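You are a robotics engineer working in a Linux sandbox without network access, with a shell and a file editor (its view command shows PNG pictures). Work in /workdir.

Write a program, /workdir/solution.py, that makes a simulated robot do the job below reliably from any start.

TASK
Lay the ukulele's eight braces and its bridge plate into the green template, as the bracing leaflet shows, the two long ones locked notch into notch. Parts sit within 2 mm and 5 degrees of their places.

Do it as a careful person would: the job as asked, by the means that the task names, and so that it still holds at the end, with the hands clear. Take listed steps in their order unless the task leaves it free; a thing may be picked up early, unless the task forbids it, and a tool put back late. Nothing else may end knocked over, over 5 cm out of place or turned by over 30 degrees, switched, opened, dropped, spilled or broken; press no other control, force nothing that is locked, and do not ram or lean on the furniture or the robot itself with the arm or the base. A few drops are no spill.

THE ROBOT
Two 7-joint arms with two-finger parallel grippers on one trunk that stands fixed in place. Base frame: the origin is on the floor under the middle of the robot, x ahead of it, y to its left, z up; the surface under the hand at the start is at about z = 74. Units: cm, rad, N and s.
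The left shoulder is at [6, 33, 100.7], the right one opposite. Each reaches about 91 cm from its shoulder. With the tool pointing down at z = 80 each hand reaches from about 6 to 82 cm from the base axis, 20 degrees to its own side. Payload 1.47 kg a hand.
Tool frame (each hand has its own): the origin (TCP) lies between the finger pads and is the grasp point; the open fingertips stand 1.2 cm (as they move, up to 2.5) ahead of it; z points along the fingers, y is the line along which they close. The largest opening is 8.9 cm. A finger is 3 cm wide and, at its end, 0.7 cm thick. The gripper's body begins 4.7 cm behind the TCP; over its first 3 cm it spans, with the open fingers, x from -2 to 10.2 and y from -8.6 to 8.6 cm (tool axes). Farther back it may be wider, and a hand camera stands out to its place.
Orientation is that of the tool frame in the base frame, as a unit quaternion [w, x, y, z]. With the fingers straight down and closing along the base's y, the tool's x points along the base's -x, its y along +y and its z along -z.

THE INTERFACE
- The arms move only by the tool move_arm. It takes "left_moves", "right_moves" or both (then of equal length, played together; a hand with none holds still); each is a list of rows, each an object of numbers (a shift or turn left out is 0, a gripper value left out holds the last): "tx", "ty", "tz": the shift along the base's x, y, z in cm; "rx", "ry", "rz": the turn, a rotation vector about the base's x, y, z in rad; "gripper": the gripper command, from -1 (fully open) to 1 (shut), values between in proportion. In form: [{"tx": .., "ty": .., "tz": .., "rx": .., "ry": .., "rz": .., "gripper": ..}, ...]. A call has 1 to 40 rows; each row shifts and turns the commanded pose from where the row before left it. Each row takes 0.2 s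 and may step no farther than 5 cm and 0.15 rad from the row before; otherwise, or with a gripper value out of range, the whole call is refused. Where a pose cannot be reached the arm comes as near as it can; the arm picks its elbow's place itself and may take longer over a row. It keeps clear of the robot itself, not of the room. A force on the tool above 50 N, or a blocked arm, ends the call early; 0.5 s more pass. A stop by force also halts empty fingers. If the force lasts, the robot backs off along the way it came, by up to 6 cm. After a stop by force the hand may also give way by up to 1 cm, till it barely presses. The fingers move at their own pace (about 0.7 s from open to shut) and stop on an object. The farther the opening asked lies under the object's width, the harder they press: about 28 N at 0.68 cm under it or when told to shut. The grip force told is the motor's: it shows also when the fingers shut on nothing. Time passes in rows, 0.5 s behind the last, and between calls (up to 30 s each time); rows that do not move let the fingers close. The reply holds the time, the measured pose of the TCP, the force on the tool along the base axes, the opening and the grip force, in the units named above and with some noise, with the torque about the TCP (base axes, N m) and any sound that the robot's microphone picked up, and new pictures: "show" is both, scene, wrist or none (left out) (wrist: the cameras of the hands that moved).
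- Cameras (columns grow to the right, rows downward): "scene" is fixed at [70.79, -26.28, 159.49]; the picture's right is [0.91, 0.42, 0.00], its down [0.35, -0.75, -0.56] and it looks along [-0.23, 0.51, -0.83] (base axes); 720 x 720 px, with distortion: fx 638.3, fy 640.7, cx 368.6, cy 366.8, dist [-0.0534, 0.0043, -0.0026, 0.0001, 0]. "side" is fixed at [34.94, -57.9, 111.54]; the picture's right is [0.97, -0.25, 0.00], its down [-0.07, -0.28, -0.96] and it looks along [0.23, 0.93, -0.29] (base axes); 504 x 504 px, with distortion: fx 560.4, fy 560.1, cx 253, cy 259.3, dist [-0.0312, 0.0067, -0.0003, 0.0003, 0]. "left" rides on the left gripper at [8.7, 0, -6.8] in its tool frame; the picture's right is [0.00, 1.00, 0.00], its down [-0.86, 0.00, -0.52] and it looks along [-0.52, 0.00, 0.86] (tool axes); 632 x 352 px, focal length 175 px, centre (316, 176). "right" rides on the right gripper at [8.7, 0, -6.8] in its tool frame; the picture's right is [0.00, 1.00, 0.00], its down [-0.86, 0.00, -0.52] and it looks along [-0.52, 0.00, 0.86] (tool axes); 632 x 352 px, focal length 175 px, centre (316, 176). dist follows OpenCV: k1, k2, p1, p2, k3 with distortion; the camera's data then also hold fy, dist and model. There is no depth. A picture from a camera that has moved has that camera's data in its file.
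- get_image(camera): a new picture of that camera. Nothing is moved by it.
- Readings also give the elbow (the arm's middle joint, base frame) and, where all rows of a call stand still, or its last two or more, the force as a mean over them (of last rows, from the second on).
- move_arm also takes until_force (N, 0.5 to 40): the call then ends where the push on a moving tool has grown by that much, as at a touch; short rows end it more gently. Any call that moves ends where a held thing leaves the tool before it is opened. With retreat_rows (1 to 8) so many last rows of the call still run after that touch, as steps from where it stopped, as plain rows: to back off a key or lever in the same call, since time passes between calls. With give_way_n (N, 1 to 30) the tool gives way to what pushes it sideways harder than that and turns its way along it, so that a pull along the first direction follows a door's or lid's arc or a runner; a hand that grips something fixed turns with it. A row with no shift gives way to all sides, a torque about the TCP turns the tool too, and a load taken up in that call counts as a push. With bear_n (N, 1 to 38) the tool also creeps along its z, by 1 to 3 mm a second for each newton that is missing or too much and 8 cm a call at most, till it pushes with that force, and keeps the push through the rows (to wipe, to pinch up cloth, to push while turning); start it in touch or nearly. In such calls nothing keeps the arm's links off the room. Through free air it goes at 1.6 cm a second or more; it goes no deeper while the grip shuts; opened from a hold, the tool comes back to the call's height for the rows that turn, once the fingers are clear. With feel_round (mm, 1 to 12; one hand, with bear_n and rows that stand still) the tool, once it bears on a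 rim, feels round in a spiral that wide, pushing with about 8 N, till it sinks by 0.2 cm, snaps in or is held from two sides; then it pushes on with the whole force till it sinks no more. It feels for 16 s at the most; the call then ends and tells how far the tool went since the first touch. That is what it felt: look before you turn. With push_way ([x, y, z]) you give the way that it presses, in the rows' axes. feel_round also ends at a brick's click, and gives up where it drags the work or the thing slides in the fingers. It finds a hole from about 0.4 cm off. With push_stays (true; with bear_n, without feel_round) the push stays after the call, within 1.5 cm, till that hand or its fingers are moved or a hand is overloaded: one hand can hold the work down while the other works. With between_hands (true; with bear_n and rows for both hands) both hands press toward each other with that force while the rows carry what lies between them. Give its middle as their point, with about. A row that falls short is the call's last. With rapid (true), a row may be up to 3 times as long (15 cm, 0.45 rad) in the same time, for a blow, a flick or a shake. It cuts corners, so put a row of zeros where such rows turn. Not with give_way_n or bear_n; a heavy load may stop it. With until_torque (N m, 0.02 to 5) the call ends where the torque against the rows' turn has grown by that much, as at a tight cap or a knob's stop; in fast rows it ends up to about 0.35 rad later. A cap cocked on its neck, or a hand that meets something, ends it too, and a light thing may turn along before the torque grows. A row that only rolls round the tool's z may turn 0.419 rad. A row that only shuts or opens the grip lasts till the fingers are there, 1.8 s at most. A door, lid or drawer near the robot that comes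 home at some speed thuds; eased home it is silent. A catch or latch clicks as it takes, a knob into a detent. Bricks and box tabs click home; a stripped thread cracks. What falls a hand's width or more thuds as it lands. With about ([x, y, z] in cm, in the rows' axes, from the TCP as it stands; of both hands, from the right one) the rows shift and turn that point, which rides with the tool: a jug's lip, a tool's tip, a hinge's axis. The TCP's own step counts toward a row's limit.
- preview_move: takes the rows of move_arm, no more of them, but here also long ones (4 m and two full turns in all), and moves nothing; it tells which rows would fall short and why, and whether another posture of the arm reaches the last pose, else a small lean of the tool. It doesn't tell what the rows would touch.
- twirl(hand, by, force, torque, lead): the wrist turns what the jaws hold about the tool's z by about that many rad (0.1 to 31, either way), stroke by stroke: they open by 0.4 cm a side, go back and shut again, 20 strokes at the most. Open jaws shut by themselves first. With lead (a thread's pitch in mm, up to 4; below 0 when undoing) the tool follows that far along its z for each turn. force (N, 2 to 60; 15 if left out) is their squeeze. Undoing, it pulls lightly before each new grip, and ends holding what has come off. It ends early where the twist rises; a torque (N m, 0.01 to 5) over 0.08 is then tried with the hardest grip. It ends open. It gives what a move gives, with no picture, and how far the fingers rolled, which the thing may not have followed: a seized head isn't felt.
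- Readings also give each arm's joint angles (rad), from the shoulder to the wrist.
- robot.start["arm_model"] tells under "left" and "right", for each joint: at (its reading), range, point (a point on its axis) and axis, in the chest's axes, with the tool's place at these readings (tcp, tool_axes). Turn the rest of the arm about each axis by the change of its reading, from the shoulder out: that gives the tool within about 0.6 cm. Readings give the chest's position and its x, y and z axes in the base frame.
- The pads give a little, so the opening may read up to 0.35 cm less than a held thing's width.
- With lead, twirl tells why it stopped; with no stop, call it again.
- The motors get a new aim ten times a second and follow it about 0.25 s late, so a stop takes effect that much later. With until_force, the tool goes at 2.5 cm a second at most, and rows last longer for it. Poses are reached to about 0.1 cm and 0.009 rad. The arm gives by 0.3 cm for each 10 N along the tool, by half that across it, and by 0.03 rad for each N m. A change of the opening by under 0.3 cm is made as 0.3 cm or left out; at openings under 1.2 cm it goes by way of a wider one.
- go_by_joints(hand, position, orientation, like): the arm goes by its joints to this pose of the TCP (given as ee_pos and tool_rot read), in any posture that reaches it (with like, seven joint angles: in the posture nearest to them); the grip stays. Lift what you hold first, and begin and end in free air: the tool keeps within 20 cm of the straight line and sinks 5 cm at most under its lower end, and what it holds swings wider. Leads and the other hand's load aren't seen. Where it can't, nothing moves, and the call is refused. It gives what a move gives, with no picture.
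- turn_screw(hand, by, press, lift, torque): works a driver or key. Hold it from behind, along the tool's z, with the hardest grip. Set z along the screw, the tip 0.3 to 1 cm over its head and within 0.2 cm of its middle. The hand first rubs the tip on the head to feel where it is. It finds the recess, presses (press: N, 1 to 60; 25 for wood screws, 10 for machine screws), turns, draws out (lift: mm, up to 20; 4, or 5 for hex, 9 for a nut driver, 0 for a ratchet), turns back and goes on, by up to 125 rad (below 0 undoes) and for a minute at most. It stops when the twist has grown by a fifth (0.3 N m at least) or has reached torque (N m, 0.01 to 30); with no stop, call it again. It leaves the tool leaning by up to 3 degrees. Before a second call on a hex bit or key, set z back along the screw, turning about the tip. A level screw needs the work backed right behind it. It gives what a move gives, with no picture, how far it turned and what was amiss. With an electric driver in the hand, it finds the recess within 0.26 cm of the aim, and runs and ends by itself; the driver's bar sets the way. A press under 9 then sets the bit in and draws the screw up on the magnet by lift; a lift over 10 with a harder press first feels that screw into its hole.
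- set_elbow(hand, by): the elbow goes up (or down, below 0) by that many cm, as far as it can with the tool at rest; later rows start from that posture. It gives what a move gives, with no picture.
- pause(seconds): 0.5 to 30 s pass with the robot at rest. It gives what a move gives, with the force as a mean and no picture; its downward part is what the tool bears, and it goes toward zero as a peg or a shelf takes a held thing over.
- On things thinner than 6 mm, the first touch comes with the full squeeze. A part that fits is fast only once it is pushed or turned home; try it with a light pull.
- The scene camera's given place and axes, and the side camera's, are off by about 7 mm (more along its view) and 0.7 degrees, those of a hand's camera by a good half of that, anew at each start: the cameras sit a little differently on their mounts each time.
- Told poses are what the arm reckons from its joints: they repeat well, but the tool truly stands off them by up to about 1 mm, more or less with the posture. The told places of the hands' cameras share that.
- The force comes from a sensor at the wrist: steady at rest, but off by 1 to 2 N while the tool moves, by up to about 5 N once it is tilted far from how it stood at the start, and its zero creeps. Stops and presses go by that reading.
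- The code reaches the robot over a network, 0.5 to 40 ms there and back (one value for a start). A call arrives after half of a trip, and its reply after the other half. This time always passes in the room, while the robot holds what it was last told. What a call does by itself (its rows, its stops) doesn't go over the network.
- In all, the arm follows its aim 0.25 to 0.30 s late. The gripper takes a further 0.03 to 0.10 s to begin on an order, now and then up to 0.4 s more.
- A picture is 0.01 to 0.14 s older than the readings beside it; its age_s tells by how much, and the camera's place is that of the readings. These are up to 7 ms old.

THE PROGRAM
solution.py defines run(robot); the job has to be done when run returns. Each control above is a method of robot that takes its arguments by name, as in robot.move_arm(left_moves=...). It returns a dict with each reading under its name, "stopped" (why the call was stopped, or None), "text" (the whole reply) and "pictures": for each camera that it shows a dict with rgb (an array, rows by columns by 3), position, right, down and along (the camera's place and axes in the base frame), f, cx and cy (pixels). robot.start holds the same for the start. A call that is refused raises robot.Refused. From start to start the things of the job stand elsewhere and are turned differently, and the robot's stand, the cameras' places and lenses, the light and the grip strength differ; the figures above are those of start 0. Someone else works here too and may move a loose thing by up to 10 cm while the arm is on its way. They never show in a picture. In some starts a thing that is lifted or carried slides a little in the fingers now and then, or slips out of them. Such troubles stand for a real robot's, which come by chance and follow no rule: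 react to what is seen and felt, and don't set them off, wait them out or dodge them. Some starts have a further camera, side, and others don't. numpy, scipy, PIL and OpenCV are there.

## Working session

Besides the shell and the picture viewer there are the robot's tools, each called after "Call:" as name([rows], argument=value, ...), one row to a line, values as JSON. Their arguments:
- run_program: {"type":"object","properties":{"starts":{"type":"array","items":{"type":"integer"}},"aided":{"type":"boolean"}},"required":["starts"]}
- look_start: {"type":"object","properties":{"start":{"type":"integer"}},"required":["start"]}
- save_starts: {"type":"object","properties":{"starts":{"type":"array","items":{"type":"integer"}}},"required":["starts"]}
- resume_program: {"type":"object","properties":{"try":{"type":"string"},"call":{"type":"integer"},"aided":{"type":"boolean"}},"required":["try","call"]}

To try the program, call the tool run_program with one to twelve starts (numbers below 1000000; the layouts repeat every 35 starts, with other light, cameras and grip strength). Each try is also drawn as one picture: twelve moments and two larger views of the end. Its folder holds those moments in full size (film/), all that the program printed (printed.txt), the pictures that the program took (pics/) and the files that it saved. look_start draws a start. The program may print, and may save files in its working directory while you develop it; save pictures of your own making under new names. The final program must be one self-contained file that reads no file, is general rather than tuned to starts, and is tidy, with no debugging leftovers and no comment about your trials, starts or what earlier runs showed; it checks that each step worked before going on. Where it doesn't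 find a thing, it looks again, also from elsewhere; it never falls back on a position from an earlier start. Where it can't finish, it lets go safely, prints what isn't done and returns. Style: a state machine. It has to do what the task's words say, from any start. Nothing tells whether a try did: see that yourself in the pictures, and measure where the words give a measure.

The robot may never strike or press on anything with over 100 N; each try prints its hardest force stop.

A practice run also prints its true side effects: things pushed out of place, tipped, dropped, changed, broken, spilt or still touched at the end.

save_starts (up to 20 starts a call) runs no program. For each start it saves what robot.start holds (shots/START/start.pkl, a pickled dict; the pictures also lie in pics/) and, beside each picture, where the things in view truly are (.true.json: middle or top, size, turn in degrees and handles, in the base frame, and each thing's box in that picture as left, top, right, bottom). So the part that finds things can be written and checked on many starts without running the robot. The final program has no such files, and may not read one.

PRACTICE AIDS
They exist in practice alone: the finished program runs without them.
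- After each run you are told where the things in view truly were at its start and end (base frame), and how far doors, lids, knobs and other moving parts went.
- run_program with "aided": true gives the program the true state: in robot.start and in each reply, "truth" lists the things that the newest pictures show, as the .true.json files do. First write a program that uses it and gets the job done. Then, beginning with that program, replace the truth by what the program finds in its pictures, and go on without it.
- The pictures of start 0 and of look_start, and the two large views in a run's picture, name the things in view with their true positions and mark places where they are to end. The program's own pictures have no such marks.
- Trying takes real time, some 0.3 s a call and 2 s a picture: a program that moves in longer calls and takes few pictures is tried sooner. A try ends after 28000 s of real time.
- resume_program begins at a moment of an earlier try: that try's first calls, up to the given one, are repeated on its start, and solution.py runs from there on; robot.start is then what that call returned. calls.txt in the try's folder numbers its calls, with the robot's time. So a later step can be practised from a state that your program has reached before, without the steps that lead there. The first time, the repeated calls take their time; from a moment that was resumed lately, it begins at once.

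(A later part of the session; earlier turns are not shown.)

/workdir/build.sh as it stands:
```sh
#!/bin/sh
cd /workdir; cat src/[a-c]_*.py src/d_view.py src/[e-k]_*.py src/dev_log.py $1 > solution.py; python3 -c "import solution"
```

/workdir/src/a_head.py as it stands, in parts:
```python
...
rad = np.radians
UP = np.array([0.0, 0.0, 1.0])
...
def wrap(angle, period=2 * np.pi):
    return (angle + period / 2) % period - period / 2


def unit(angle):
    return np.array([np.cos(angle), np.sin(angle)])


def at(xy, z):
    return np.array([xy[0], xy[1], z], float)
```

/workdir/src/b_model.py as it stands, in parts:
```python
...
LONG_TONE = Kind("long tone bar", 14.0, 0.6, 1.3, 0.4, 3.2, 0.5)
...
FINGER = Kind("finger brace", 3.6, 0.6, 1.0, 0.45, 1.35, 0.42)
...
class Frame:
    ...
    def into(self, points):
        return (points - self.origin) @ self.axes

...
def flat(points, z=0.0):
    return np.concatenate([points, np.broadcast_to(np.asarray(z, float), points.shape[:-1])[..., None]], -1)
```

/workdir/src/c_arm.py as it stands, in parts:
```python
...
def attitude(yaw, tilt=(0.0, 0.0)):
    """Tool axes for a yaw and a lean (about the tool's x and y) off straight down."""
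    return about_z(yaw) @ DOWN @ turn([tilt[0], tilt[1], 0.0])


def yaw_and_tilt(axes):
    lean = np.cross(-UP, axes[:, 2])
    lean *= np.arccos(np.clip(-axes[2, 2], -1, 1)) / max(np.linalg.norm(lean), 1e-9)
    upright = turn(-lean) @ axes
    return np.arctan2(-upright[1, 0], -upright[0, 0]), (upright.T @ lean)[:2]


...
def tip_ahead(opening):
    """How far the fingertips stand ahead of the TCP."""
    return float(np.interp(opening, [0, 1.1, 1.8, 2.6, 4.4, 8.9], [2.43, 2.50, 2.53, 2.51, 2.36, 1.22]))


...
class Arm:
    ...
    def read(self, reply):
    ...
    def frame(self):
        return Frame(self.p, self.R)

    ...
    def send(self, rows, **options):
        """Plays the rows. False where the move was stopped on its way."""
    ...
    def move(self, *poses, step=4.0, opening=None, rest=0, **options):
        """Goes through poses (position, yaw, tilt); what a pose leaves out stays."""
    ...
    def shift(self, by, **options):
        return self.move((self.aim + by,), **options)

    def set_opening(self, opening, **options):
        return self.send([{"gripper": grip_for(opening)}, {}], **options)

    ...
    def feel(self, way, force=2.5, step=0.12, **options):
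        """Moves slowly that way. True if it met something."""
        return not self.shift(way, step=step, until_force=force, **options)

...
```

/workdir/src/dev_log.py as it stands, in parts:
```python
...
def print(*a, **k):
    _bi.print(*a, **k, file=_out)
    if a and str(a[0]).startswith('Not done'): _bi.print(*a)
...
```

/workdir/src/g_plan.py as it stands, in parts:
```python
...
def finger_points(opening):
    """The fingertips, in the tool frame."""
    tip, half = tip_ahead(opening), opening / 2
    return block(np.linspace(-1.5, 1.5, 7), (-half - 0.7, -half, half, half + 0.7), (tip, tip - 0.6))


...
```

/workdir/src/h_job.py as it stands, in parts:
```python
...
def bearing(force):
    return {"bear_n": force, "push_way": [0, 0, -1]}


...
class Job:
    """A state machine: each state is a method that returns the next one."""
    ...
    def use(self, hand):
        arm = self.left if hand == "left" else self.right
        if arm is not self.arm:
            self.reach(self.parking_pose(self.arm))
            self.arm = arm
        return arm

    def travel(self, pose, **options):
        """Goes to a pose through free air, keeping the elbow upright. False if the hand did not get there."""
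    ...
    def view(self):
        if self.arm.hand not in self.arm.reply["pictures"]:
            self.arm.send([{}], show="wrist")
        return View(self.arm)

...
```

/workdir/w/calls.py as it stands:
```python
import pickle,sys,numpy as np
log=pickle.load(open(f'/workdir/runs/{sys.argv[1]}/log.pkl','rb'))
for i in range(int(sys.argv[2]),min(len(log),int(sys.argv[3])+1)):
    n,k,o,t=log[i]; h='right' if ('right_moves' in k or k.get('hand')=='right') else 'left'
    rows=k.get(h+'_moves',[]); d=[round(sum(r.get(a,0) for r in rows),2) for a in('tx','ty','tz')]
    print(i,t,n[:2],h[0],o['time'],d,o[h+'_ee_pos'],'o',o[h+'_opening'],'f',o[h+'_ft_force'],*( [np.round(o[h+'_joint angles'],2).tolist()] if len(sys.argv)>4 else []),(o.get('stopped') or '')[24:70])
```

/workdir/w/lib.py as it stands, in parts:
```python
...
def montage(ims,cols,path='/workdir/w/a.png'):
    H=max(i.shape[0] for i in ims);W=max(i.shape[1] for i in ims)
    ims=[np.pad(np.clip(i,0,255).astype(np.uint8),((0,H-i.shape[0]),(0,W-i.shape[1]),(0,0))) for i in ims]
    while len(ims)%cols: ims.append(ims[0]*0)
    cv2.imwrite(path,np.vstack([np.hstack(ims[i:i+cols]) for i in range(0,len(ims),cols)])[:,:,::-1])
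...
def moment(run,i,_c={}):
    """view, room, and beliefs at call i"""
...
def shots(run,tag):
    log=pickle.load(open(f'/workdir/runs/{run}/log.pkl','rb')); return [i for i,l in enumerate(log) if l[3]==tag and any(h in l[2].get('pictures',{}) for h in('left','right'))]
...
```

Call:
run_program(starts=[8,3,30], aided=true)

```text
start 8: the program crashed; ended at 454 s after 244 calls; force stops 0; side effects: none; picture: runs/017_start8/film.png
truly, at the start (base frame, cm): lower cross brace middle [49.8, 57.5, 74.7], turned -2.0 degrees; upper cross brace middle [63.7, 53.9, 74.7], turned -2.0 degrees; transverse bar middle [60.9, 50.5, 74.8], turned -1.0 degrees; neck brace middle [67.0, 45.4, 74.4], turned -1.0 degrees; long tone bar middle [70.0, -2.3, 74.6], turned -89.0 degrees; short tone bar middle [53.5, -2.8, 74.6], turned -166.0 degrees; finger brace middle [63.1, 0.0, 74.5], turned -34.0 degrees; finger brace middle [57.4, 4.5, 74.5], turned -11.0 degrees; bridge plate middle [64.4, -9.4, 75.0], turned -22.0 degrees; white plug middle [52.0, -18.4, 74.5], turned 90.0 degrees; plate rest middle [64.4, -9.4, 74.4], turned -112.0 degrees; white plug middle [52.0, -22.6, 74.5], turned 90.0 degrees; white lead middle [62.0, -20.5, 74.2]; yellow plug middle [48.9, -32.0, 74.5], turned 0.0 degrees; yellow plug middle [53.1, -32.0, 74.5], turned 0.0 degrees
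truly, at the end (base frame, cm): lower cross brace middle [63.4, 24.3, 76.6], turned -45.0 degrees; upper cross brace middle [60.6, 24.2, 76.6], turned -135.0 degrees; transverse bar middle [62.1, 36.7, 76.6], turned 0.0 degrees; neck brace middle [62.1, 39.4, 76.2], turned 0.0 degrees; long tone bar middle [61.7, 14.7, 76.5], turned -14.0 degrees; short tone bar middle [61.5, 11.3, 76.4], turned -14.0 degrees; finger brace middle [63.1, 0.0, 74.5], turned -34.0 degrees; finger brace middle [55.8, 4.2, 74.3], turned -27.0 degrees; bridge plate middle [62.0, 20.0, 76.1], turned -90.0 degrees; yellow lead middle [51.0, -41.0, 74.2]; yellow plug middle [48.9, -32.0, 74.5], turned 0.0 degrees; yellow plug middle [53.1, -32.0, 74.5], turned 0.0 degrees; white plug middle [52.0, -18.4, 74.5], turned 90.0 degrees; white plug middle [52.0, -22.6, 74.5], turned 90.0 degrees; plate rest middle [64.3, -9.4, 74.4], turned -112.0 degrees; white lead middle [62.0, -20.5, 74.2]
Traceback (most recent call last):
  File "solution.py", line 1991, in run
    _run(p)
    ~~~~^^^
  File "solution.py", line 1902, in run
    state = state()
  File "solution.py", line 1974, in g
    r = f(self)
  File "solution.py", line 1577, in lost
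    stray = views and find_stray(views, self.room, kind, place, self.others())
                      ~~~~~~~~~~^^^^^^^^^^^^^^^^^^^^^^^^^^^^^^^^^^^^^^^^^^^^^^
  File "solution.py", line 882, in find_stray
    for _, top in likely_places(views, kind, place, 9.0 + kind.length / 2, room.table + np.arange(0.6, 4.5, 0.6)):
                  ~~~~~~~~~~~~~^^^^^^^^^^^^^^^^^^^^^^^^^^^^^^^^^^^^^^^^^^^^^^^^^^^^^^^^^^^^^^^^^^^^^^^^^^^^^^^^^^
  File "solution.py", line 869, in likely_places
    _, score, _, where = cv2.minMaxLoc(cv2.matchTemplate(votes, pattern / (pattern > 0).sum(), cv2.TM_CCORR))
                                       ~~~~~~~~~~~~~~~~~^^^^^^^^^^^^^^^^^^^^^^^^^^^^^^^^^^^^^^^^^^^^^^^^^^^^
cv2.error: OpenCV(4.12.0) /io/opencv/modules/imgproc/src/templmatch.cpp:1168: error: (-215:Assertion failed) (depth == CV_8U || depth == CV_32F) && type == _templ.type() && _img.dims() <= 2 in function 'matchTemplate'

start 3: the program ran to its end; ended at 461 s after 247 calls; force stops 0; side effects: none; picture: runs/017_start3/film.png
truly, at the start (base frame, cm): lower cross brace middle [60.6, 57.2, 74.7], turned -2.0 degrees; upper cross brace middle [59.8, 53.9, 74.7], turned 3.0 degrees; transverse bar middle [59.0, 47.2, 74.8], turned -5.0 degrees; neck brace middle [59.5, 61.0, 74.4], turned 1.0 degrees; long tone bar middle [38.6, 8.3, 74.6], turned -92.0 degrees; short tone bar middle [70.6, 1.4, 74.6], turned 130.0 degrees; finger brace middle [53.0, 1.1, 74.5], turned 106.0 degrees; finger brace middle [60.2, 2.4, 74.5], turned 99.0 degrees; bridge plate middle [64.5, -9.0, 75.0], turned 0.0 degrees; white plug middle [52.0, -18.4, 74.5], turned 90.0 degrees; plate rest middle [64.5, -9.0, 74.4], turned -90.0 degrees; white plug middle [52.0, -22.6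, 74.5], turned 90.0 degrees; white lead middle [62.0, -20.4, 74.2]; yellow plug middle [48.9, -31.9, 74.5], turned 0.0 degrees; yellow plug middle [53.1, -31.9, 74.5], turned 0.0 degrees; yellow lead middle [51.1, -41.0, 74.2]
truly, at the end (base frame, cm): lower cross brace middle [63.4, 24.2, 76.6], turned -45.0 degrees; upper cross brace middle [60.6, 24.2, 76.6], turned -135.0 degrees; transverse bar middle [62.0, 36.7, 76.6], turned 0.0 degrees; neck brace middle [62.0, 39.4, 76.2], turned 0.0 degrees; long tone bar middle [61.7, 14.7, 76.5], turned -14.0 degrees; short tone bar middle [61.5, 11.3, 76.4], turned 166.0 degrees; finger brace middle [69.4, 21.8, 76.4], turned -135.0 degrees; finger brace middle [54.6, 21.8, 76.4], turned 135.0 degrees; bridge plate middle [62.0, 19.9, 76.1], turned -90.0 degrees; yellow lead middle [51.1, -41.0, 74.2]; yellow plug middle [48.9, -31.9, 74.5], turned 0.0 degrees; yellow plug middle [53.1, -31.9, 74.5], turned 0.0 degrees; white plug middle [52.0, -22.6, 74.5], turned 90.0 degrees; white plug middle [52.0, -18.4, 74.5], turned 90.0 degrees; bracing leaflet middle [87.7, 24.8, 87.3], turned -91.0 degrees; white lead middle [62.0, -20.4, 74.2]

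start 30: the program crashed; ended at 331 s after 162 calls; force stops 0; side effects: none; picture: runs/017_start30/film.png
truly, at the start (base frame, cm): lower cross brace middle [60.8, 64.7, 74.7], turned -10.0 degrees; upper cross brace middle [73.1, 60.3, 74.7], turned 0.0 degrees; transverse bar middle [55.8, 57.5, 74.8], turned -3.0 degrees; neck brace middle [67.6, 50.4, 74.4], turned -14.0 degrees; long tone bar middle [76.9, 18.3, 74.6], turned -90.0 degrees; short tone bar middle [58.4, 4.6, 74.6], turned -61.0 degrees; finger brace middle [51.2, 2.9, 74.5], turned 18.0 degrees; finger brace middle [62.7, -8.3, 74.5], turned 16.0 degrees; bridge plate middle [73.5, 1.4, 75.0], turned -29.0 degrees; white plug middle [52.0, -13.4, 74.5], turned 90.0 degrees; white plug middle [52.0, -17.6, 74.5], turned 90.0 degrees; white lead middle [62.0, -15.5, 74.2]; plate rest middle [73.5, 1.4, 74.4], turned -119.0 degrees; yellow plug middle [48.9, -27.0, 74.5], turned 0.0 degrees; yellow plug middle [53.1, -27.0, 74.5], turned 0.0 degrees
truly, at the end (base frame, cm): lower cross brace middle [63.4, 29.3, 76.6], turned -45.0 degrees; upper cross brace middle [60.7, 29.3, 76.6], turned -135.0 degrees; transverse bar middle [62.1, 41.7, 76.6], turned 0.0 degrees; neck brace middle [62.1, 44.4, 76.2], turned 0.0 degrees; long tone bar middle [76.8, 14.8, 74.6], turned -90.0 degrees; short tone bar middle [58.4, 4.6, 74.6], turned -61.0 degrees; finger brace middle [51.2, 2.9, 74.5], turned 18.0 degrees; finger brace middle [62.7, -8.3, 74.5], turned 16.0 degrees; bridge plate middle [62.1, 24.9, 76.1], turned -90.0 degrees; plate rest middle [73.5, 1.4, 74.4], turned -119.0 degrees; yellow lead middle [51.0, -36.0, 74.2]; white lead middle [62.0, -15.5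, 74.2]; white plug middle [52.0, -13.4, 74.5], turned 90.0 degrees; yellow plug middle [48.9, -27.0, 74.5], turned 0.0 degrees; yellow plug middle [53.1, -27.0, 74.5], turned 0.0 degrees; white plug middle [52.0, -17.6, 74.5], turned 90.0 degrees
Traceback (most recent call last):
  File "solution.py", line 1991, in run
    _run(p)
    ~~~~^^^
  File "solution.py", line 1902, in run
    state = state()
  File "solution.py", line 1974, in g
    r = f(self)
  File "solution.py", line 1577, in lost
    stray = views and find_stray(views, self.room, kind, place, self.others())
                      ~~~~~~~~~~^^^^^^^^^^^^^^^^^^^^^^^^^^^^^^^^^^^^^^^^^^^^^^
  File "solution.py", line 882, in find_stray
    for _, top in likely_places(views, kind, place, 9.0 + kind.length / 2, room.table + np.arange(0.6, 4.5, 0.6)):
                  ~~~~~~~~~~~~~^^^^^^^^^^^^^^^^^^^^^^^^^^^^^^^^^^^^^^^^^^^^^^^^^^^^^^^^^^^^^^^^^^^^^^^^^^^^^^^^^^
  File "solution.py", line 869, in likely_places
    _, score, _, where = cv2.minMaxLoc(cv2.matchTemplate(votes, pattern / (pattern > 0).sum(), cv2.TM_CCORR))
                                       ~~~~~~~~~~~~~~~~~^^^^^^^^^^^^^^^^^^^^^^^^^^^^^^^^^^^^^^^^^^^^^^^^^^^^
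cv2.error: OpenCV(4.12.0) /io/opencv/modules/imgproc/src/templmatch.cpp:1168: error: (-215:Assertion failed) (depth == CV_8U || depth == CV_32F) && type == _templ.type() && _img.dims() <= 2 in function 'matchTemplate'
```

```bash
cd /workdir; sed -i 's|cv2.matchTemplate(votes, pattern / (pattern > 0).sum(), cv2.TM_CCORR))|cv2.matchTemplate(votes, pattern / np.float32((pattern > 0).sum()), cv2.TM_CCORR))|' src/e_parts.py; for s in 8 3 30; do echo == $s; grep -A4 -E "^>" runs/017_start$s/dev.txt | grep -v "^A \|^--" | cut -c1-260; done; grep INSP runs/017_start3/dev.txt
```

```text
== 8
> 80 drag neck brace down [-0.    0.01  0.  ] DRAG [1.3 1.5 0. ] [ 1.3  1.4 -0. ] [-1.6 -1.9  5.3]
SEEN neck bra 0.0 -0.1 -0.0 yaw-0 tilt 0; down [ 0.   -0.01 -0.01] HELD neck bra -0.0 0.1 -0.0 yaw-0 tilt 0
SEEN transver -0.1 0.1 -0.0 yaw-0 tilt 0; down [0.03 0.1  0.01] HELD transver -0.1 0.1 0.1 yaw-0 tilt 0
> 132 set_aside bridge pla aside [ 0.05 -0.09 -0.  ] 
> 139 lost bridge pla TRUE [54.4, -9.6, 74.2] -22.0 0 FOUND   [54.3 -9.7 74.2] 69 0 0.58 
SEEN bridge p 0.2 0.1 -0.0 yaw-1 tilt 0; down [-0.05 -0.01  0.04] HELD bridge p 0.1 0.1 0.0 yaw-0 tilt 0
SEEN long ton 0.1 0.1 -0.1 yaw0 tilt 0; down [-0.03 -0.06  0.1 ] HELD long ton -0.0 -0.0 -0.0 yaw-0 tilt 1
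> 173 withdraw long tone  
> 174 set_aside long tone  aside [ 0.12  0.   -0.06] PRESS -0.04
SEEN long ton -0.0 0.1 -0.1 yaw-1 tilt 0; down [ 0.01 -0.    0.  ] HELD long ton 0.0 0.0 0.1 yaw-1 tilt 1
SEEN short to 0.0 0.2 -0.0 yaw-0 tilt 0; down [-0.04 -0.11  0.07] HELD short to 0.0 0.0 0.1 yaw-0 tilt 2
> 232 drag finger bra down [ 0.07 -0.04 -0.01] DRAG [-9.9 -1.5  0. ] [-10.   -1.5  -1. ] [3.  1.  5.4]

> 240 lost finger bra 
== 3
> 80 drag neck brace down [ 0.09 -0.21 -0.12] DRAG [-1.9 -3.5  0. ] [-1.9 -3.4 -0. ] [1.1 1.9 5.6]
SEEN neck bra 0.0 -0.0 0.0 yaw1 tilt 0; down [-0.05 -0.02 -0.03] HELD neck bra -0.1 0.0 0.0 yaw0 tilt 1
SEEN transver -0.0 0.0 0.0 yaw1 tilt 0; down [ 0.01  0.07 -0.04] HELD transver 0.1 0.0 -0.0 yaw-0 tilt 0
> 132 set_aside bridge pla aside [ 0.06 -0.11  0.02] SEEN bridge p -0.0 0.1 0.0 yaw0 tilt 0; down [ 0.05 -0.    0.04] HELD bridge p 0.0 -0.0 0.0 yaw0 tilt 0
SEEN long ton -0.1 0.0 -0.0 yaw0 tilt 0; down [ 0.07 -0.08  0.01] HELD long ton 0.0 0.0 0.0 yaw-0 tilt 1
SEEN short to -0.0 0.1 0.0 yaw1 tilt 0; down [0.   0.06 0.01] HELD short to 0.1 -0.0 -0.0 yaw0 tilt 1
== 30
> 121 lost bridge pla TRUE [73.5, 1.4, 75.0] -29.0 0 FOUND   [73.7  1.3 75. ] 61 0 0.62 
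SEEN bridge p 0.1 0.2 0.0 yaw-0 tilt 0; down [ 0.05  0.03 -0.24] 
> 129 set_aside bridge pla aside [ 0.04 -0.06  0.33] SEEN bridge p 0.1 0.0 0.0 yaw-1 tilt 0; down [0.1  0.01 0.06] HELD bridge p 0.1 -0.0 -0.1 yaw1 tilt 1
SEEN long ton 0.1 -0.0 -0.0 yaw-0 tilt 0; 
> 153 drag long tone  down [-0.01 -0.04 -0.07] DRAG [ 0. -6.  0.] [ 0.1 -5.9 -0.7] [0.1 2.9 5.4]

> 159 lost long tone  
INSPECT finge 1.0 [ 0.08 -0.05  0.06] 0.3
INSPECT finge 1.0 [0.08 0.06 0.02] 0.1
INSPECT short 1.0 [ 0.14 -0.07 -0.1 ] 0.1
INSPECT long  0.98 [ 0.12 -0.06 -0.12] -0.2
INSPECT bridg 0.73 [ 0.08 -0.05 -0.  ] 0.1
INSPECT trans 0.99 [ 0.07  0.04 -0.03] -0.2
INSPECT neck  0.97 [ 0.05  0.04 -0.03] -0.1
INSPECT upper 1.0 [ 0.1   0.01 -0.21] -0.2
INSPECT lower 1.0 [ 0.07 -0.02  0.16] 0.0
```

```bash
cd /workdir; cat > w/d1.py <<'E'
exec(open('/workdir/w/lib.py').read())
ims=[]
for run,a in (('017_start8',232),('017_start30',153)):
    m=moment(run,a); log=m.log; print(m.part.middle,np.degrees(m.part.frame.yaw))
    for i in range(a+1,a+7):
        m2=moment(run,i); arm=m2.reply; h='right' if 'right_moves' in log[i][1] else 'left'
        w,x,y,z=arm[h+'_tool_rot']; R=Rotation.from_quat([x,y,z,w]).as_matrix(); yaw,tilt=yaw_and_tilt(R)
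        tips=finger_points(0.)@R.T+arm[h+'_ee_pos']; lo=tips[tips[:,2]<tips[:,2].min()+.03]
        print(i,h,arm['time'],m.part.frame.into(lo.mean(0)),np.degrees(wrap(yaw-m.part.frame.yaw)).round(),np.degrees(tilt).round(),arm[h+'_ft_force'],(arm['stopped'] or '')[:60])
    I=[i for i in shots(run,'approach')+shots(run,'lost') if a<=i<a+10][:3]
    ims+=[moment(run,i).view.raw*1.2 for i in I]
montage(ims,3)
E
python3 w/d1.py; grep -B1 "withdraw" runs/017_start8/dev.txt | cut -c1-300
```

```text
[57.501  4.412 74.51 ] 168.75874574623086
233 left 430.4 [ 0.234 -0.278  3.469] 121.0 [  0. -10.] [-0.2, 0.0, 0.2] 
234 left 431.7 [0.08  0.016 1.889] 120.0 [  0. -10.] [-0.1, 0.0, 0.5] 
235 left 434.3 [0.029 0.118 0.989] 120.0 [  0. -10.] [0.0, 0.0, 0.8] stopped in row 11 (left hand): the force on the tool changed
236 left 439.8 [ 9.538  3.522 -0.02 ] 120.0 [ -0. -10.] [3.0, 1.0, 5.4] 
237 left 441.1 [9.893 2.969 4.199] 121.0 [  0. -10.] [-0.2, 0.0, 0.4] 
238 left 441.9 [9.922 2.975 5.169] 121.0 [  0. -10.] [-0.2, 0.0, 0.3] 
[77.029 18.403 74.61 ] 90.36754704205019
154 left 314.6 [-0.262  0.523  3.596] 180.0 [-10.  -0.] [-0.3, -0.1, 0.1] 
155 left 315.9 [-0.244  0.193  1.996] 180.0 [-10.  -0.] [0.0, -0.7, 0.1] 
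156 left 318.6 [-0.214  0.153  1.226] 180.0 [-10.  -0.] [-0.2, -0.2, 0.8] stopped in row 11 (left hand): the force on the tool changed
157 left 322.1 [-6.074  0.05   0.575] 180.0 [-10.   0.] [0.1, 2.9, 5.4] 
158 left 323.4 [-6.279  0.821  4.655] 180.0 [-10.   0.] [-0.2, -0.4, 0.6] 
159 left 324.9 [-10.145   1.476   4.925] 180.0 [-10.   0.] [-0.3, 0.0, 0.2] 
A -0.48 -0.21 0.30 F0,0,1 | 
> 173 withdraw long tone  
```

View /workdir/w/a.png

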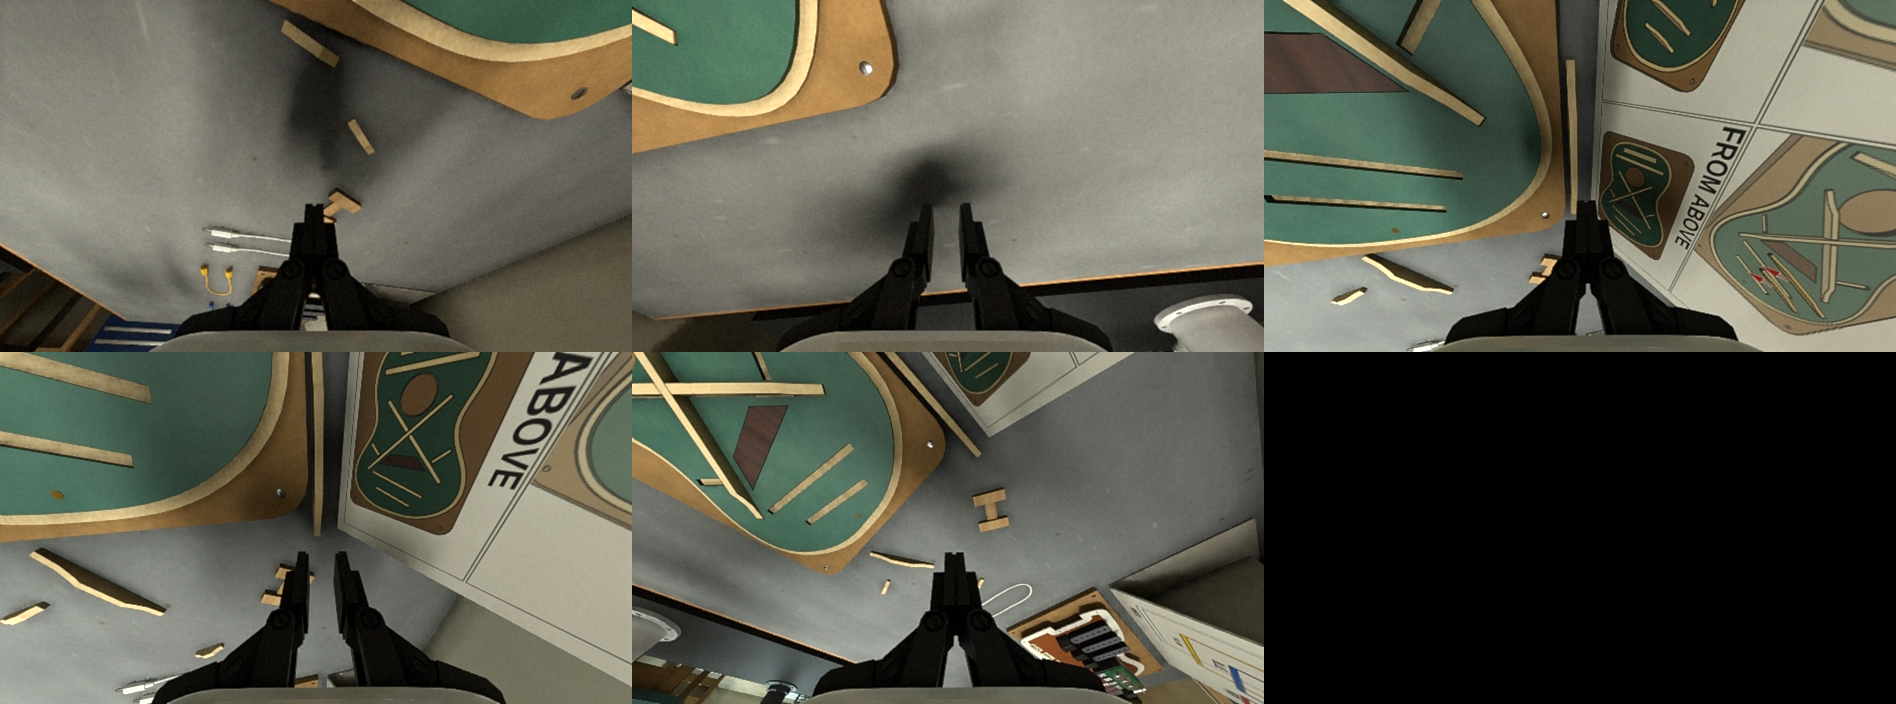

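```bash
cd /workdir; cat > src/x_drag.py <<'E'
def _exp(self):
    arm = self.use('left'); arm.set_opening(0.0)
    def true(name, near):
        arm.send([{}], show='wrist')
        T = [t for t in arm.reply['truth'] if t['name'] == name]
        return min(T, key=lambda t: np.linalg.norm(np.array(t['centre'][:2]) - near[:2]))
    for kind, near in ((FINGER, np.array([53., 1.1])), (LONG_TONE, np.array([38.6, 8.3]))):
        self.travel((at(near, 84), np.pi, (0., 0.)))
        sgn = 1
        for turned, roll, pitch, ang, N in ((0, 0, 0, 0, 5), (0, 0, 0, 0, 3), (0, 0, 0, 0, 10), (0, 0, 0, 20, 5), (90, 0, 0, 0, 5), (90, 0, 0, 25, 5), (0, 10, 0, 0, 5), (0, 20, 0, 0, 5), (90, 0, 10, 0, 5), (0, 0, 0, 45, 5), (0, 0, 0, 90, 5)):
            t = true(kind.name, near); c = np.array(t['centre']); y = rad(t['yaw']); y = y if np.sin(y) > 0 else y + np.pi
            if t['tilt'] > 20: break
            yaw, tilt = y + rad(turned), (rad(roll), rad(pitch)); R = attitude(yaw, tilt)
            p = at(c, self.room.table + kind.height) - R[:, 2] * tip_ahead(0.)
            self.travel((p + 1.5 * UP, yaw, tilt)); arm.move((p + 0.8 * UP,)); arm.feel(-1.5 * UP); z0 = arm.p[2]
            sgn = -sgn; d = flat(sgn * 3 * unit(y + rad(ang)))
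            arm.shift(d, step=0.4, until_force=15, **bearing(N)); F = arm.force.copy(); z1 = arm.p[2]
            arm.shift(4 * UP); near = c + d; t2 = true(kind.name, near); e = (np.array(t2['centre']) - c)
            print(kind.name[:4], turned, roll, pitch, ang, N, 'moved %.1f' % (e @ d / 3), 'dyaw', t2['yaw'] - t['yaw'], 'tilt', t2['tilt'], 'z %.2f %.2f' % (z0 - p[2], z1 - p[2]), 'mu %.2f' % (np.linalg.norm(F[:2]) / F[2]))
            near = np.array(t2['centre'])
    return None
Job.next_slot = _exp
E
./build.sh src/x_drag.py
```

```text
(no output)
```

Call:
run_program(starts=[3], aided=true)

```text
start 3: the program ran to its end; ended at 305 s after 196 calls; force stops 0; side effects: none; picture: runs/018_start3/film.png
truly, at the start (base frame, cm): lower cross brace middle [60.6, 57.2, 74.7], turned -2.0 degrees; upper cross brace middle [59.8, 53.9, 74.7], turned 3.0 degrees; transverse bar middle [59.0, 47.2, 74.8], turned -5.0 degrees; neck brace middle [59.5, 61.0, 74.4], turned 1.0 degrees; long tone bar middle [38.6, 8.3, 74.6], turned -92.0 degrees; short tone bar middle [70.6, 1.4, 74.6], turned 130.0 degrees; finger brace middle [53.0, 1.1, 74.5], turned 106.0 degrees; finger brace middle [60.2, 2.4, 74.5], turned 99.0 degrees; bridge plate middle [64.5, -9.0, 75.0], turned 0.0 degrees; white plug middle [52.0, -18.4, 74.5], turned 90.0 degrees; plate rest middle [64.5, -9.0, 74.4], turned -90.0 degrees; white plug middle [52.0, -22.6, 74.5], turned 90.0 degrees; white lead middle [62.0, -20.4, 74.2]; yellow plug middle [48.9, -31.9, 74.5], turned 0.0 degrees; yellow plug middle [53.1, -31.9, 74.5], turned 0.0 degrees; yellow lead middle [51.1, -41.0, 74.2]
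truly, at the end (base frame, cm): lower cross brace middle [60.6, 57.2, 74.7], turned -2.0 degrees; upper cross brace middle [59.8, 53.9, 74.7], turned 3.0 degrees; transverse bar middle [59.0, 47.2, 74.8], turned -5.0 degrees; neck brace middle [59.5, 61.0, 74.4], turned 1.0 degrees; long tone bar middle [38.2, 6.8, 74.3], turned -91.0 degrees; short tone bar middle [70.6, 1.4, 74.6], turned 130.0 degrees; finger brace middle [50.2, -2.1, 74.3], turned 103.0 degrees; finger brace middle [60.2, 2.4, 74.5], turned 99.0 degrees; bridge plate middle [64.5, -9.0, 75.0], turned 0.0 degrees; yellow lead middle [51.1, -41.0, 74.2]; yellow plug middle [48.9, -31.9, 74.5], turned 0.0 degrees; yellow plug middle [53.1, -31.9, 74.5], turned 0.0 degrees; white plug middle [52.0, -22.6, 74.5], turned 90.0 degrees; white plug middle [52.0, -18.4, 74.5], turned 90.0 degrees; bracing leaflet middle [87.7, 24.8, 87.3], turned -91.0 degrees; white lead middle [62.0, -20.4, 74.2]
```

```bash
cd /workdir; cat runs/018_start3/dev.txt
```

```text
fing 0 0 0 0 5 moved 2.2 dyaw 0.0 tilt 0 z 0.01 -0.01 mu 0.38
fing 0 0 0 0 3 moved 1.6 dyaw 0.0 tilt 0 z 0.01 0.01 mu 0.51
fing 0 0 0 0 10 moved 2.7 dyaw 0.0 tilt 0 z 0.02 -0.01 mu 0.45
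fing 0 0 0 20 5 moved 2.0 dyaw 0.0 tilt 0 z 0.01 -0.01 mu 0.51
fing 90 0 0 0 5 moved 2.2 dyaw 0.0 tilt 0 z 0.05 -0.01 mu 0.47
fing 90 0 0 25 5 moved 2.1 dyaw -2.0 tilt 0 z 0.02 0.01 mu 0.50
fing 0 10 0 0 5 moved 2.4 dyaw 0.0 tilt 0 z 0.10 0.02 mu 0.48
fing 0 20 0 0 5 moved 2.3 dyaw 0.0 tilt 0 z 0.12 0.04 mu 0.43
fing 90 0 10 0 5 moved 2.1 dyaw 2.0 tilt 0 z 0.10 -0.01 mu 0.35
fing 0 0 0 45 5 moved 2.6 dyaw 0.0 tilt 0 z 0.05 -0.00 mu 0.47
fing 0 0 0 90 5 moved -0.6 dyaw -3.0 tilt 90 z 0.01 -0.30 mu 5.39
long 0 0 0 0 5 moved 2.4 dyaw 0.0 tilt 0 z 0.02 0.01 mu 0.45
long 0 0 0 0 3 moved 2.0 dyaw 0.0 tilt 0 z 0.02 -0.00 mu 0.50
long 0 0 0 0 10 moved 2.6 dyaw 0.0 tilt 0 z 0.03 -0.00 mu 0.43
long 0 0 0 20 5 moved 2.5 dyaw 0.0 tilt 0 z 0.01 0.01 mu 0.42
long 90 0 0 0 5 moved 2.1 dyaw 0.0 tilt 0 z 0.03 0.03 mu 0.44
long 90 0 0 25 5 moved 2.2 dyaw 0.0 tilt 0 z -0.00 0.03 mu 0.47
long 0 10 0 0 5 moved 2.7 dyaw 0.0 tilt 0 z 0.08 -0.00 mu 0.36
long 0 20 0 0 5 moved 2.3 dyaw 0.0 tilt 0 z 0.14 -0.04 mu 0.45
long 90 0 10 0 5 moved 1.9 dyaw 1.0 tilt 0 z 0.09 0.03 mu 0.44
long 0 0 0 45 5 moved 1.8 dyaw 0.0 tilt 0 z 0.02 -0.01 mu 0.48
long 0 0 0 90 5 moved 0.7 dyaw 0.0 tilt 90 z 0.01 -1.13 mu -1.41
```

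```bash
cd /workdir; python3 w/calls.py 017_start8 169 174; grep -h -o "B0 [^|]*|[^|]*|[^|]*|[^|]*|[^|]*" runs/01[34]*/dev.txt runs/013*/printed.txt | cut -c1-170 | head; grep -h -o "B[01] " runs/01[34]*/dev.txt runs/013*/printed.txt | sort | uniq -c;  grep -h -o "D[01] " runs/01[34]*/dev.txt runs/013*/printed.txt | sort | uniq -c; grep -h "^A" runs/017*/dev.txt | cut -c1-200
```

```text
169 align mo l 317.6 [-12.01, 13.94, -0.0] [57.93, 15.55, 81.57] o 0.59 f [-0.3, -0.1, 0.2] 
170 insert mo l 319.3 [-0.37, 0.57, -0.9] [57.52, 16.09, 80.66] o 0.59 f [-0.2, 0.2, 0.4] 
171 insert mo l 320.8 [0.06, 0.02, -0.3] [57.67, 16.12, 80.39] o 0.59 f [-0.2, 0.2, 0.4] 
172 insert mo l 323.4 [0.0, 0.0, -1.42] [57.67, 16.08, 79.51] o 0.59 f [0.2, 0.2, 1.1] hand): the force on the tool changed by as muc
173 insert mo l 326.1 [0.19, 0.78, -0.0] [57.73, 16.49, 79.46] o 0.59 f [-0.9, -4.9, 3.1] 
174 withdraw mo l 328.4 [0.0, 0.0, 2.5] [57.87, 16.9, 82.01] o 0.59 f [-0.1, 0.1, 0.3] 
B0 -0.58 0.13 0.36 F-1,-4,3 | C -0.55 0.15 0.18 F-1,-5,3 | D1 0.03 0.15 0.20 F-1,-1,1 | E 0.03 0.12 0.03 F-3,-2,6 | PRESS -0.02 F0.5
      2 B0 
    149 B1 
      2 D0 
    142 D1 
A -0.61 0.06 0.31 F0,-0,-0 | B -0.62 -0.06 0.26 F1,1,0 | R -0.55 -0.03 0.19 F-0,-1,5 | D 0.10 -0.03 -0.01 F0,0,-0 | R 0.14 0.03 -0.06 F-2,-2,8 | PRESS -0.02
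A -0.57 -0.15 1.99 F-0,0,0 | B -0.51 0.30 1.82 F-0,-1,-0 | R -0.54 0.13 1.73 F-0,-1,0 | D 0.22 0.10 1.75 F-1,-1,-1 | R 0.12 0.10 0.74 F-1,-2,0 | R 0.14 0.05 0.11 F-1,-3,1 | R 0.12 0.05 -0.07 F1,-6,7 |
A -0.57 -0.24 0.53 F-0,-0,1 | B -0.56 0.10 0.41 F0,-1,1 | R -0.46 0.07 0.16 F-1,-2,3 | D -0.03 0.05 0.18 F-1,-1,0 | R -0.03 0.04 0.08 F-4,-2,7 | PRESS -0.00
A -0.58 -0.27 0.58 F-0,0,0 | B -0.57 0.07 0.42 F0,-1,1 | R -0.53 0.04 0.20 F-1,-1,4 | D -0.10 0.03 0.18 F-0,-1,0 | R -0.09 0.04 -0.03 F-3,-1,8 | PRESS -0.02
A -0.02 -0.60 0.36 F0,0,0 | PRESS 0.02
A -0.61 -0.16 0.54 F-0,0,1 | B -0.59 -0.02 0.23 F0,-1,1 | R -0.56 -0.01 0.20 F-1,-0,4 | D 0.12 -0.01 0.13 F-0,0,1 | R 0.12 -0.02 -0.03 F-3,0,7 | PRESS -0.00
A -0.61 -0.18 0.54 F0,-0,1 | B -0.56 0.03 0.35 F1,-1,1 | R -0.51 0.04 0.20 F0,-1,4 | D 0.13 0.02 0.14 F-0,-0,1 | R 0.13 0.02 -0.04 F-1,-1,7 | PRESS -0.01
A -0.57 -0.08 0.25 F-0,0,0 | B -0.59 0.01 0.27 F-0,0,1 | R -0.62 -0.01 0.19 F0,-0,4 | D 0.03 -0.05 0.12 F-2,1,1 | R -0.01 0.02 -0.05 F0,-1,7 | PRESS -0.02
A -0.58 -0.31 0.47 F0,0,0 | B -0.56 -0.03 0.25 F1,-1,0 | R -0.48 -0.04 0.17 F-0,-0,4 | D 0.02 -0.13 0.12 F0,-0,0 | R 0.07 -0.07 -0.06 F-1,-2,6 | PRESS -0.02
A -0.57 0.19 0.54 F0,-0,0 | B -0.62 -0.05 0.34 F1,1,1 | R -0.56 -0.02 0.18 F0,-1,4 | D 0.21 -0.02 0.23 F-1,-0,1 | R 0.22 0.05 0.03 F-3,-2,7 | PRESS -0.03
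A -0.62 -0.19 1.39 F0,1,0 | B -0.61 0.18 1.19 F0,-2,1 | R -0.56 0.02 1.11 F1,-0,1 | D -0.14 0.01 1.17 F-1,0,0 | R -0.21 0.02 0.23 F0,0,0 | R -0.30 0.04 0.12 F2,-1,5 | R -0.32 0.04 0.08 F3,-2,7 | PRESS
A -0.64 -0.08 0.31 F-0,-1,1 | B -0.63 0.12 0.27 F0,-2,1 | R -0.57 0.12 0.14 F-0,-1,3 | D 0.00 0.13 -0.16 F-1,-1,1 | R 0.05 0.11 -0.08 F-2,-2,7 | PRESS -0.02
A -0.57 -0.12 0.51 F0,-0,1 | B -0.61 0.15 0.32 F0,-1,1 | R -0.54 0.14 0.15 F-1,-1,4 | D 0.04 0.14 0.11 F-0,-1,1 | R 0.04 0.13 -0.06 F-3,-1,7 | PRESS -0.03
A -0.00 -0.60 0.51 F0,-0,1 | PRESS 0.01
A -0.60 0.23 0.57 F-0,-0,1 | B -0.61 -0.05 0.37 F0,1,1 | R -0.53 -0.03 0.18 F-0,-0,4 | D 0.04 0.00 0.18 F-1,-0,2 | R 0.05 0.06 -0.04 F-2,-0,7 | PRESS -0.02
A -0.60 -0.19 1.94 F0,-0,1 | B -0.55 0.05 1.78 F-0,-1,0 | R -0.63 -0.11 1.71 F0,-1,-0 | D 0.20 -0.10 1.71 F-1,-0,-0 | R 0.13 -0.14 0.73 F-1,-0,0 | R 0.09 -0.09 -0.03 F-0,-1,3 | R 0.10 -0.09 -0.03 F1,-
A -0.55 -0.19 0.54 F-0,0,1 | B -0.56 0.17 0.27 F-0,-1,2 | R -0.48 0.18 0.17 F-2,-1,4 | D 0.15 0.18 0.16 F-1,-0,1 | R 0.17 0.18 0.07 F-5,-1,8 | PRESS -0.02
A -0.55 -0.14 0.55 F-0,0,1 | B -0.54 0.19 0.34 F-1,-1,1 | R -0.53 0.18 0.17 F-0,-1,3 | D 0.18 0.17 0.16 F-1,-0,1 | R 0.18 0.16 -0.03 F-3,-1,7 | PRESS -0.04
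A 0.07 -0.57 0.39 F-0,0,1 | PRESS 0.03
A -0.48 -0.21 0.30 F0,0,1 | 
A -0.63 -0.18 0.52 F-0,0,1 | B -0.53 0.06 0.22 F-0,-1,1 | R -0.49 0.08 0.14 F-1,-0,5 | D -0.10 0.06 0.14 F-1,0,1 | R -0.07 0.07 -0.07 F-4,-0,7 | PRESS -0.04
A -0.59 -0.13 0.48 F-0,0,1 | B -0.57 0.10 0.32 F-0,-1,2 | R -0.57 0.07 0.12 F-0,-1,3 | D -0.18 0.06 0.15 F-0,-1,1 | R -0.18 0.07 -0.08 F-4,-0,6 | PRESS -0.06
```

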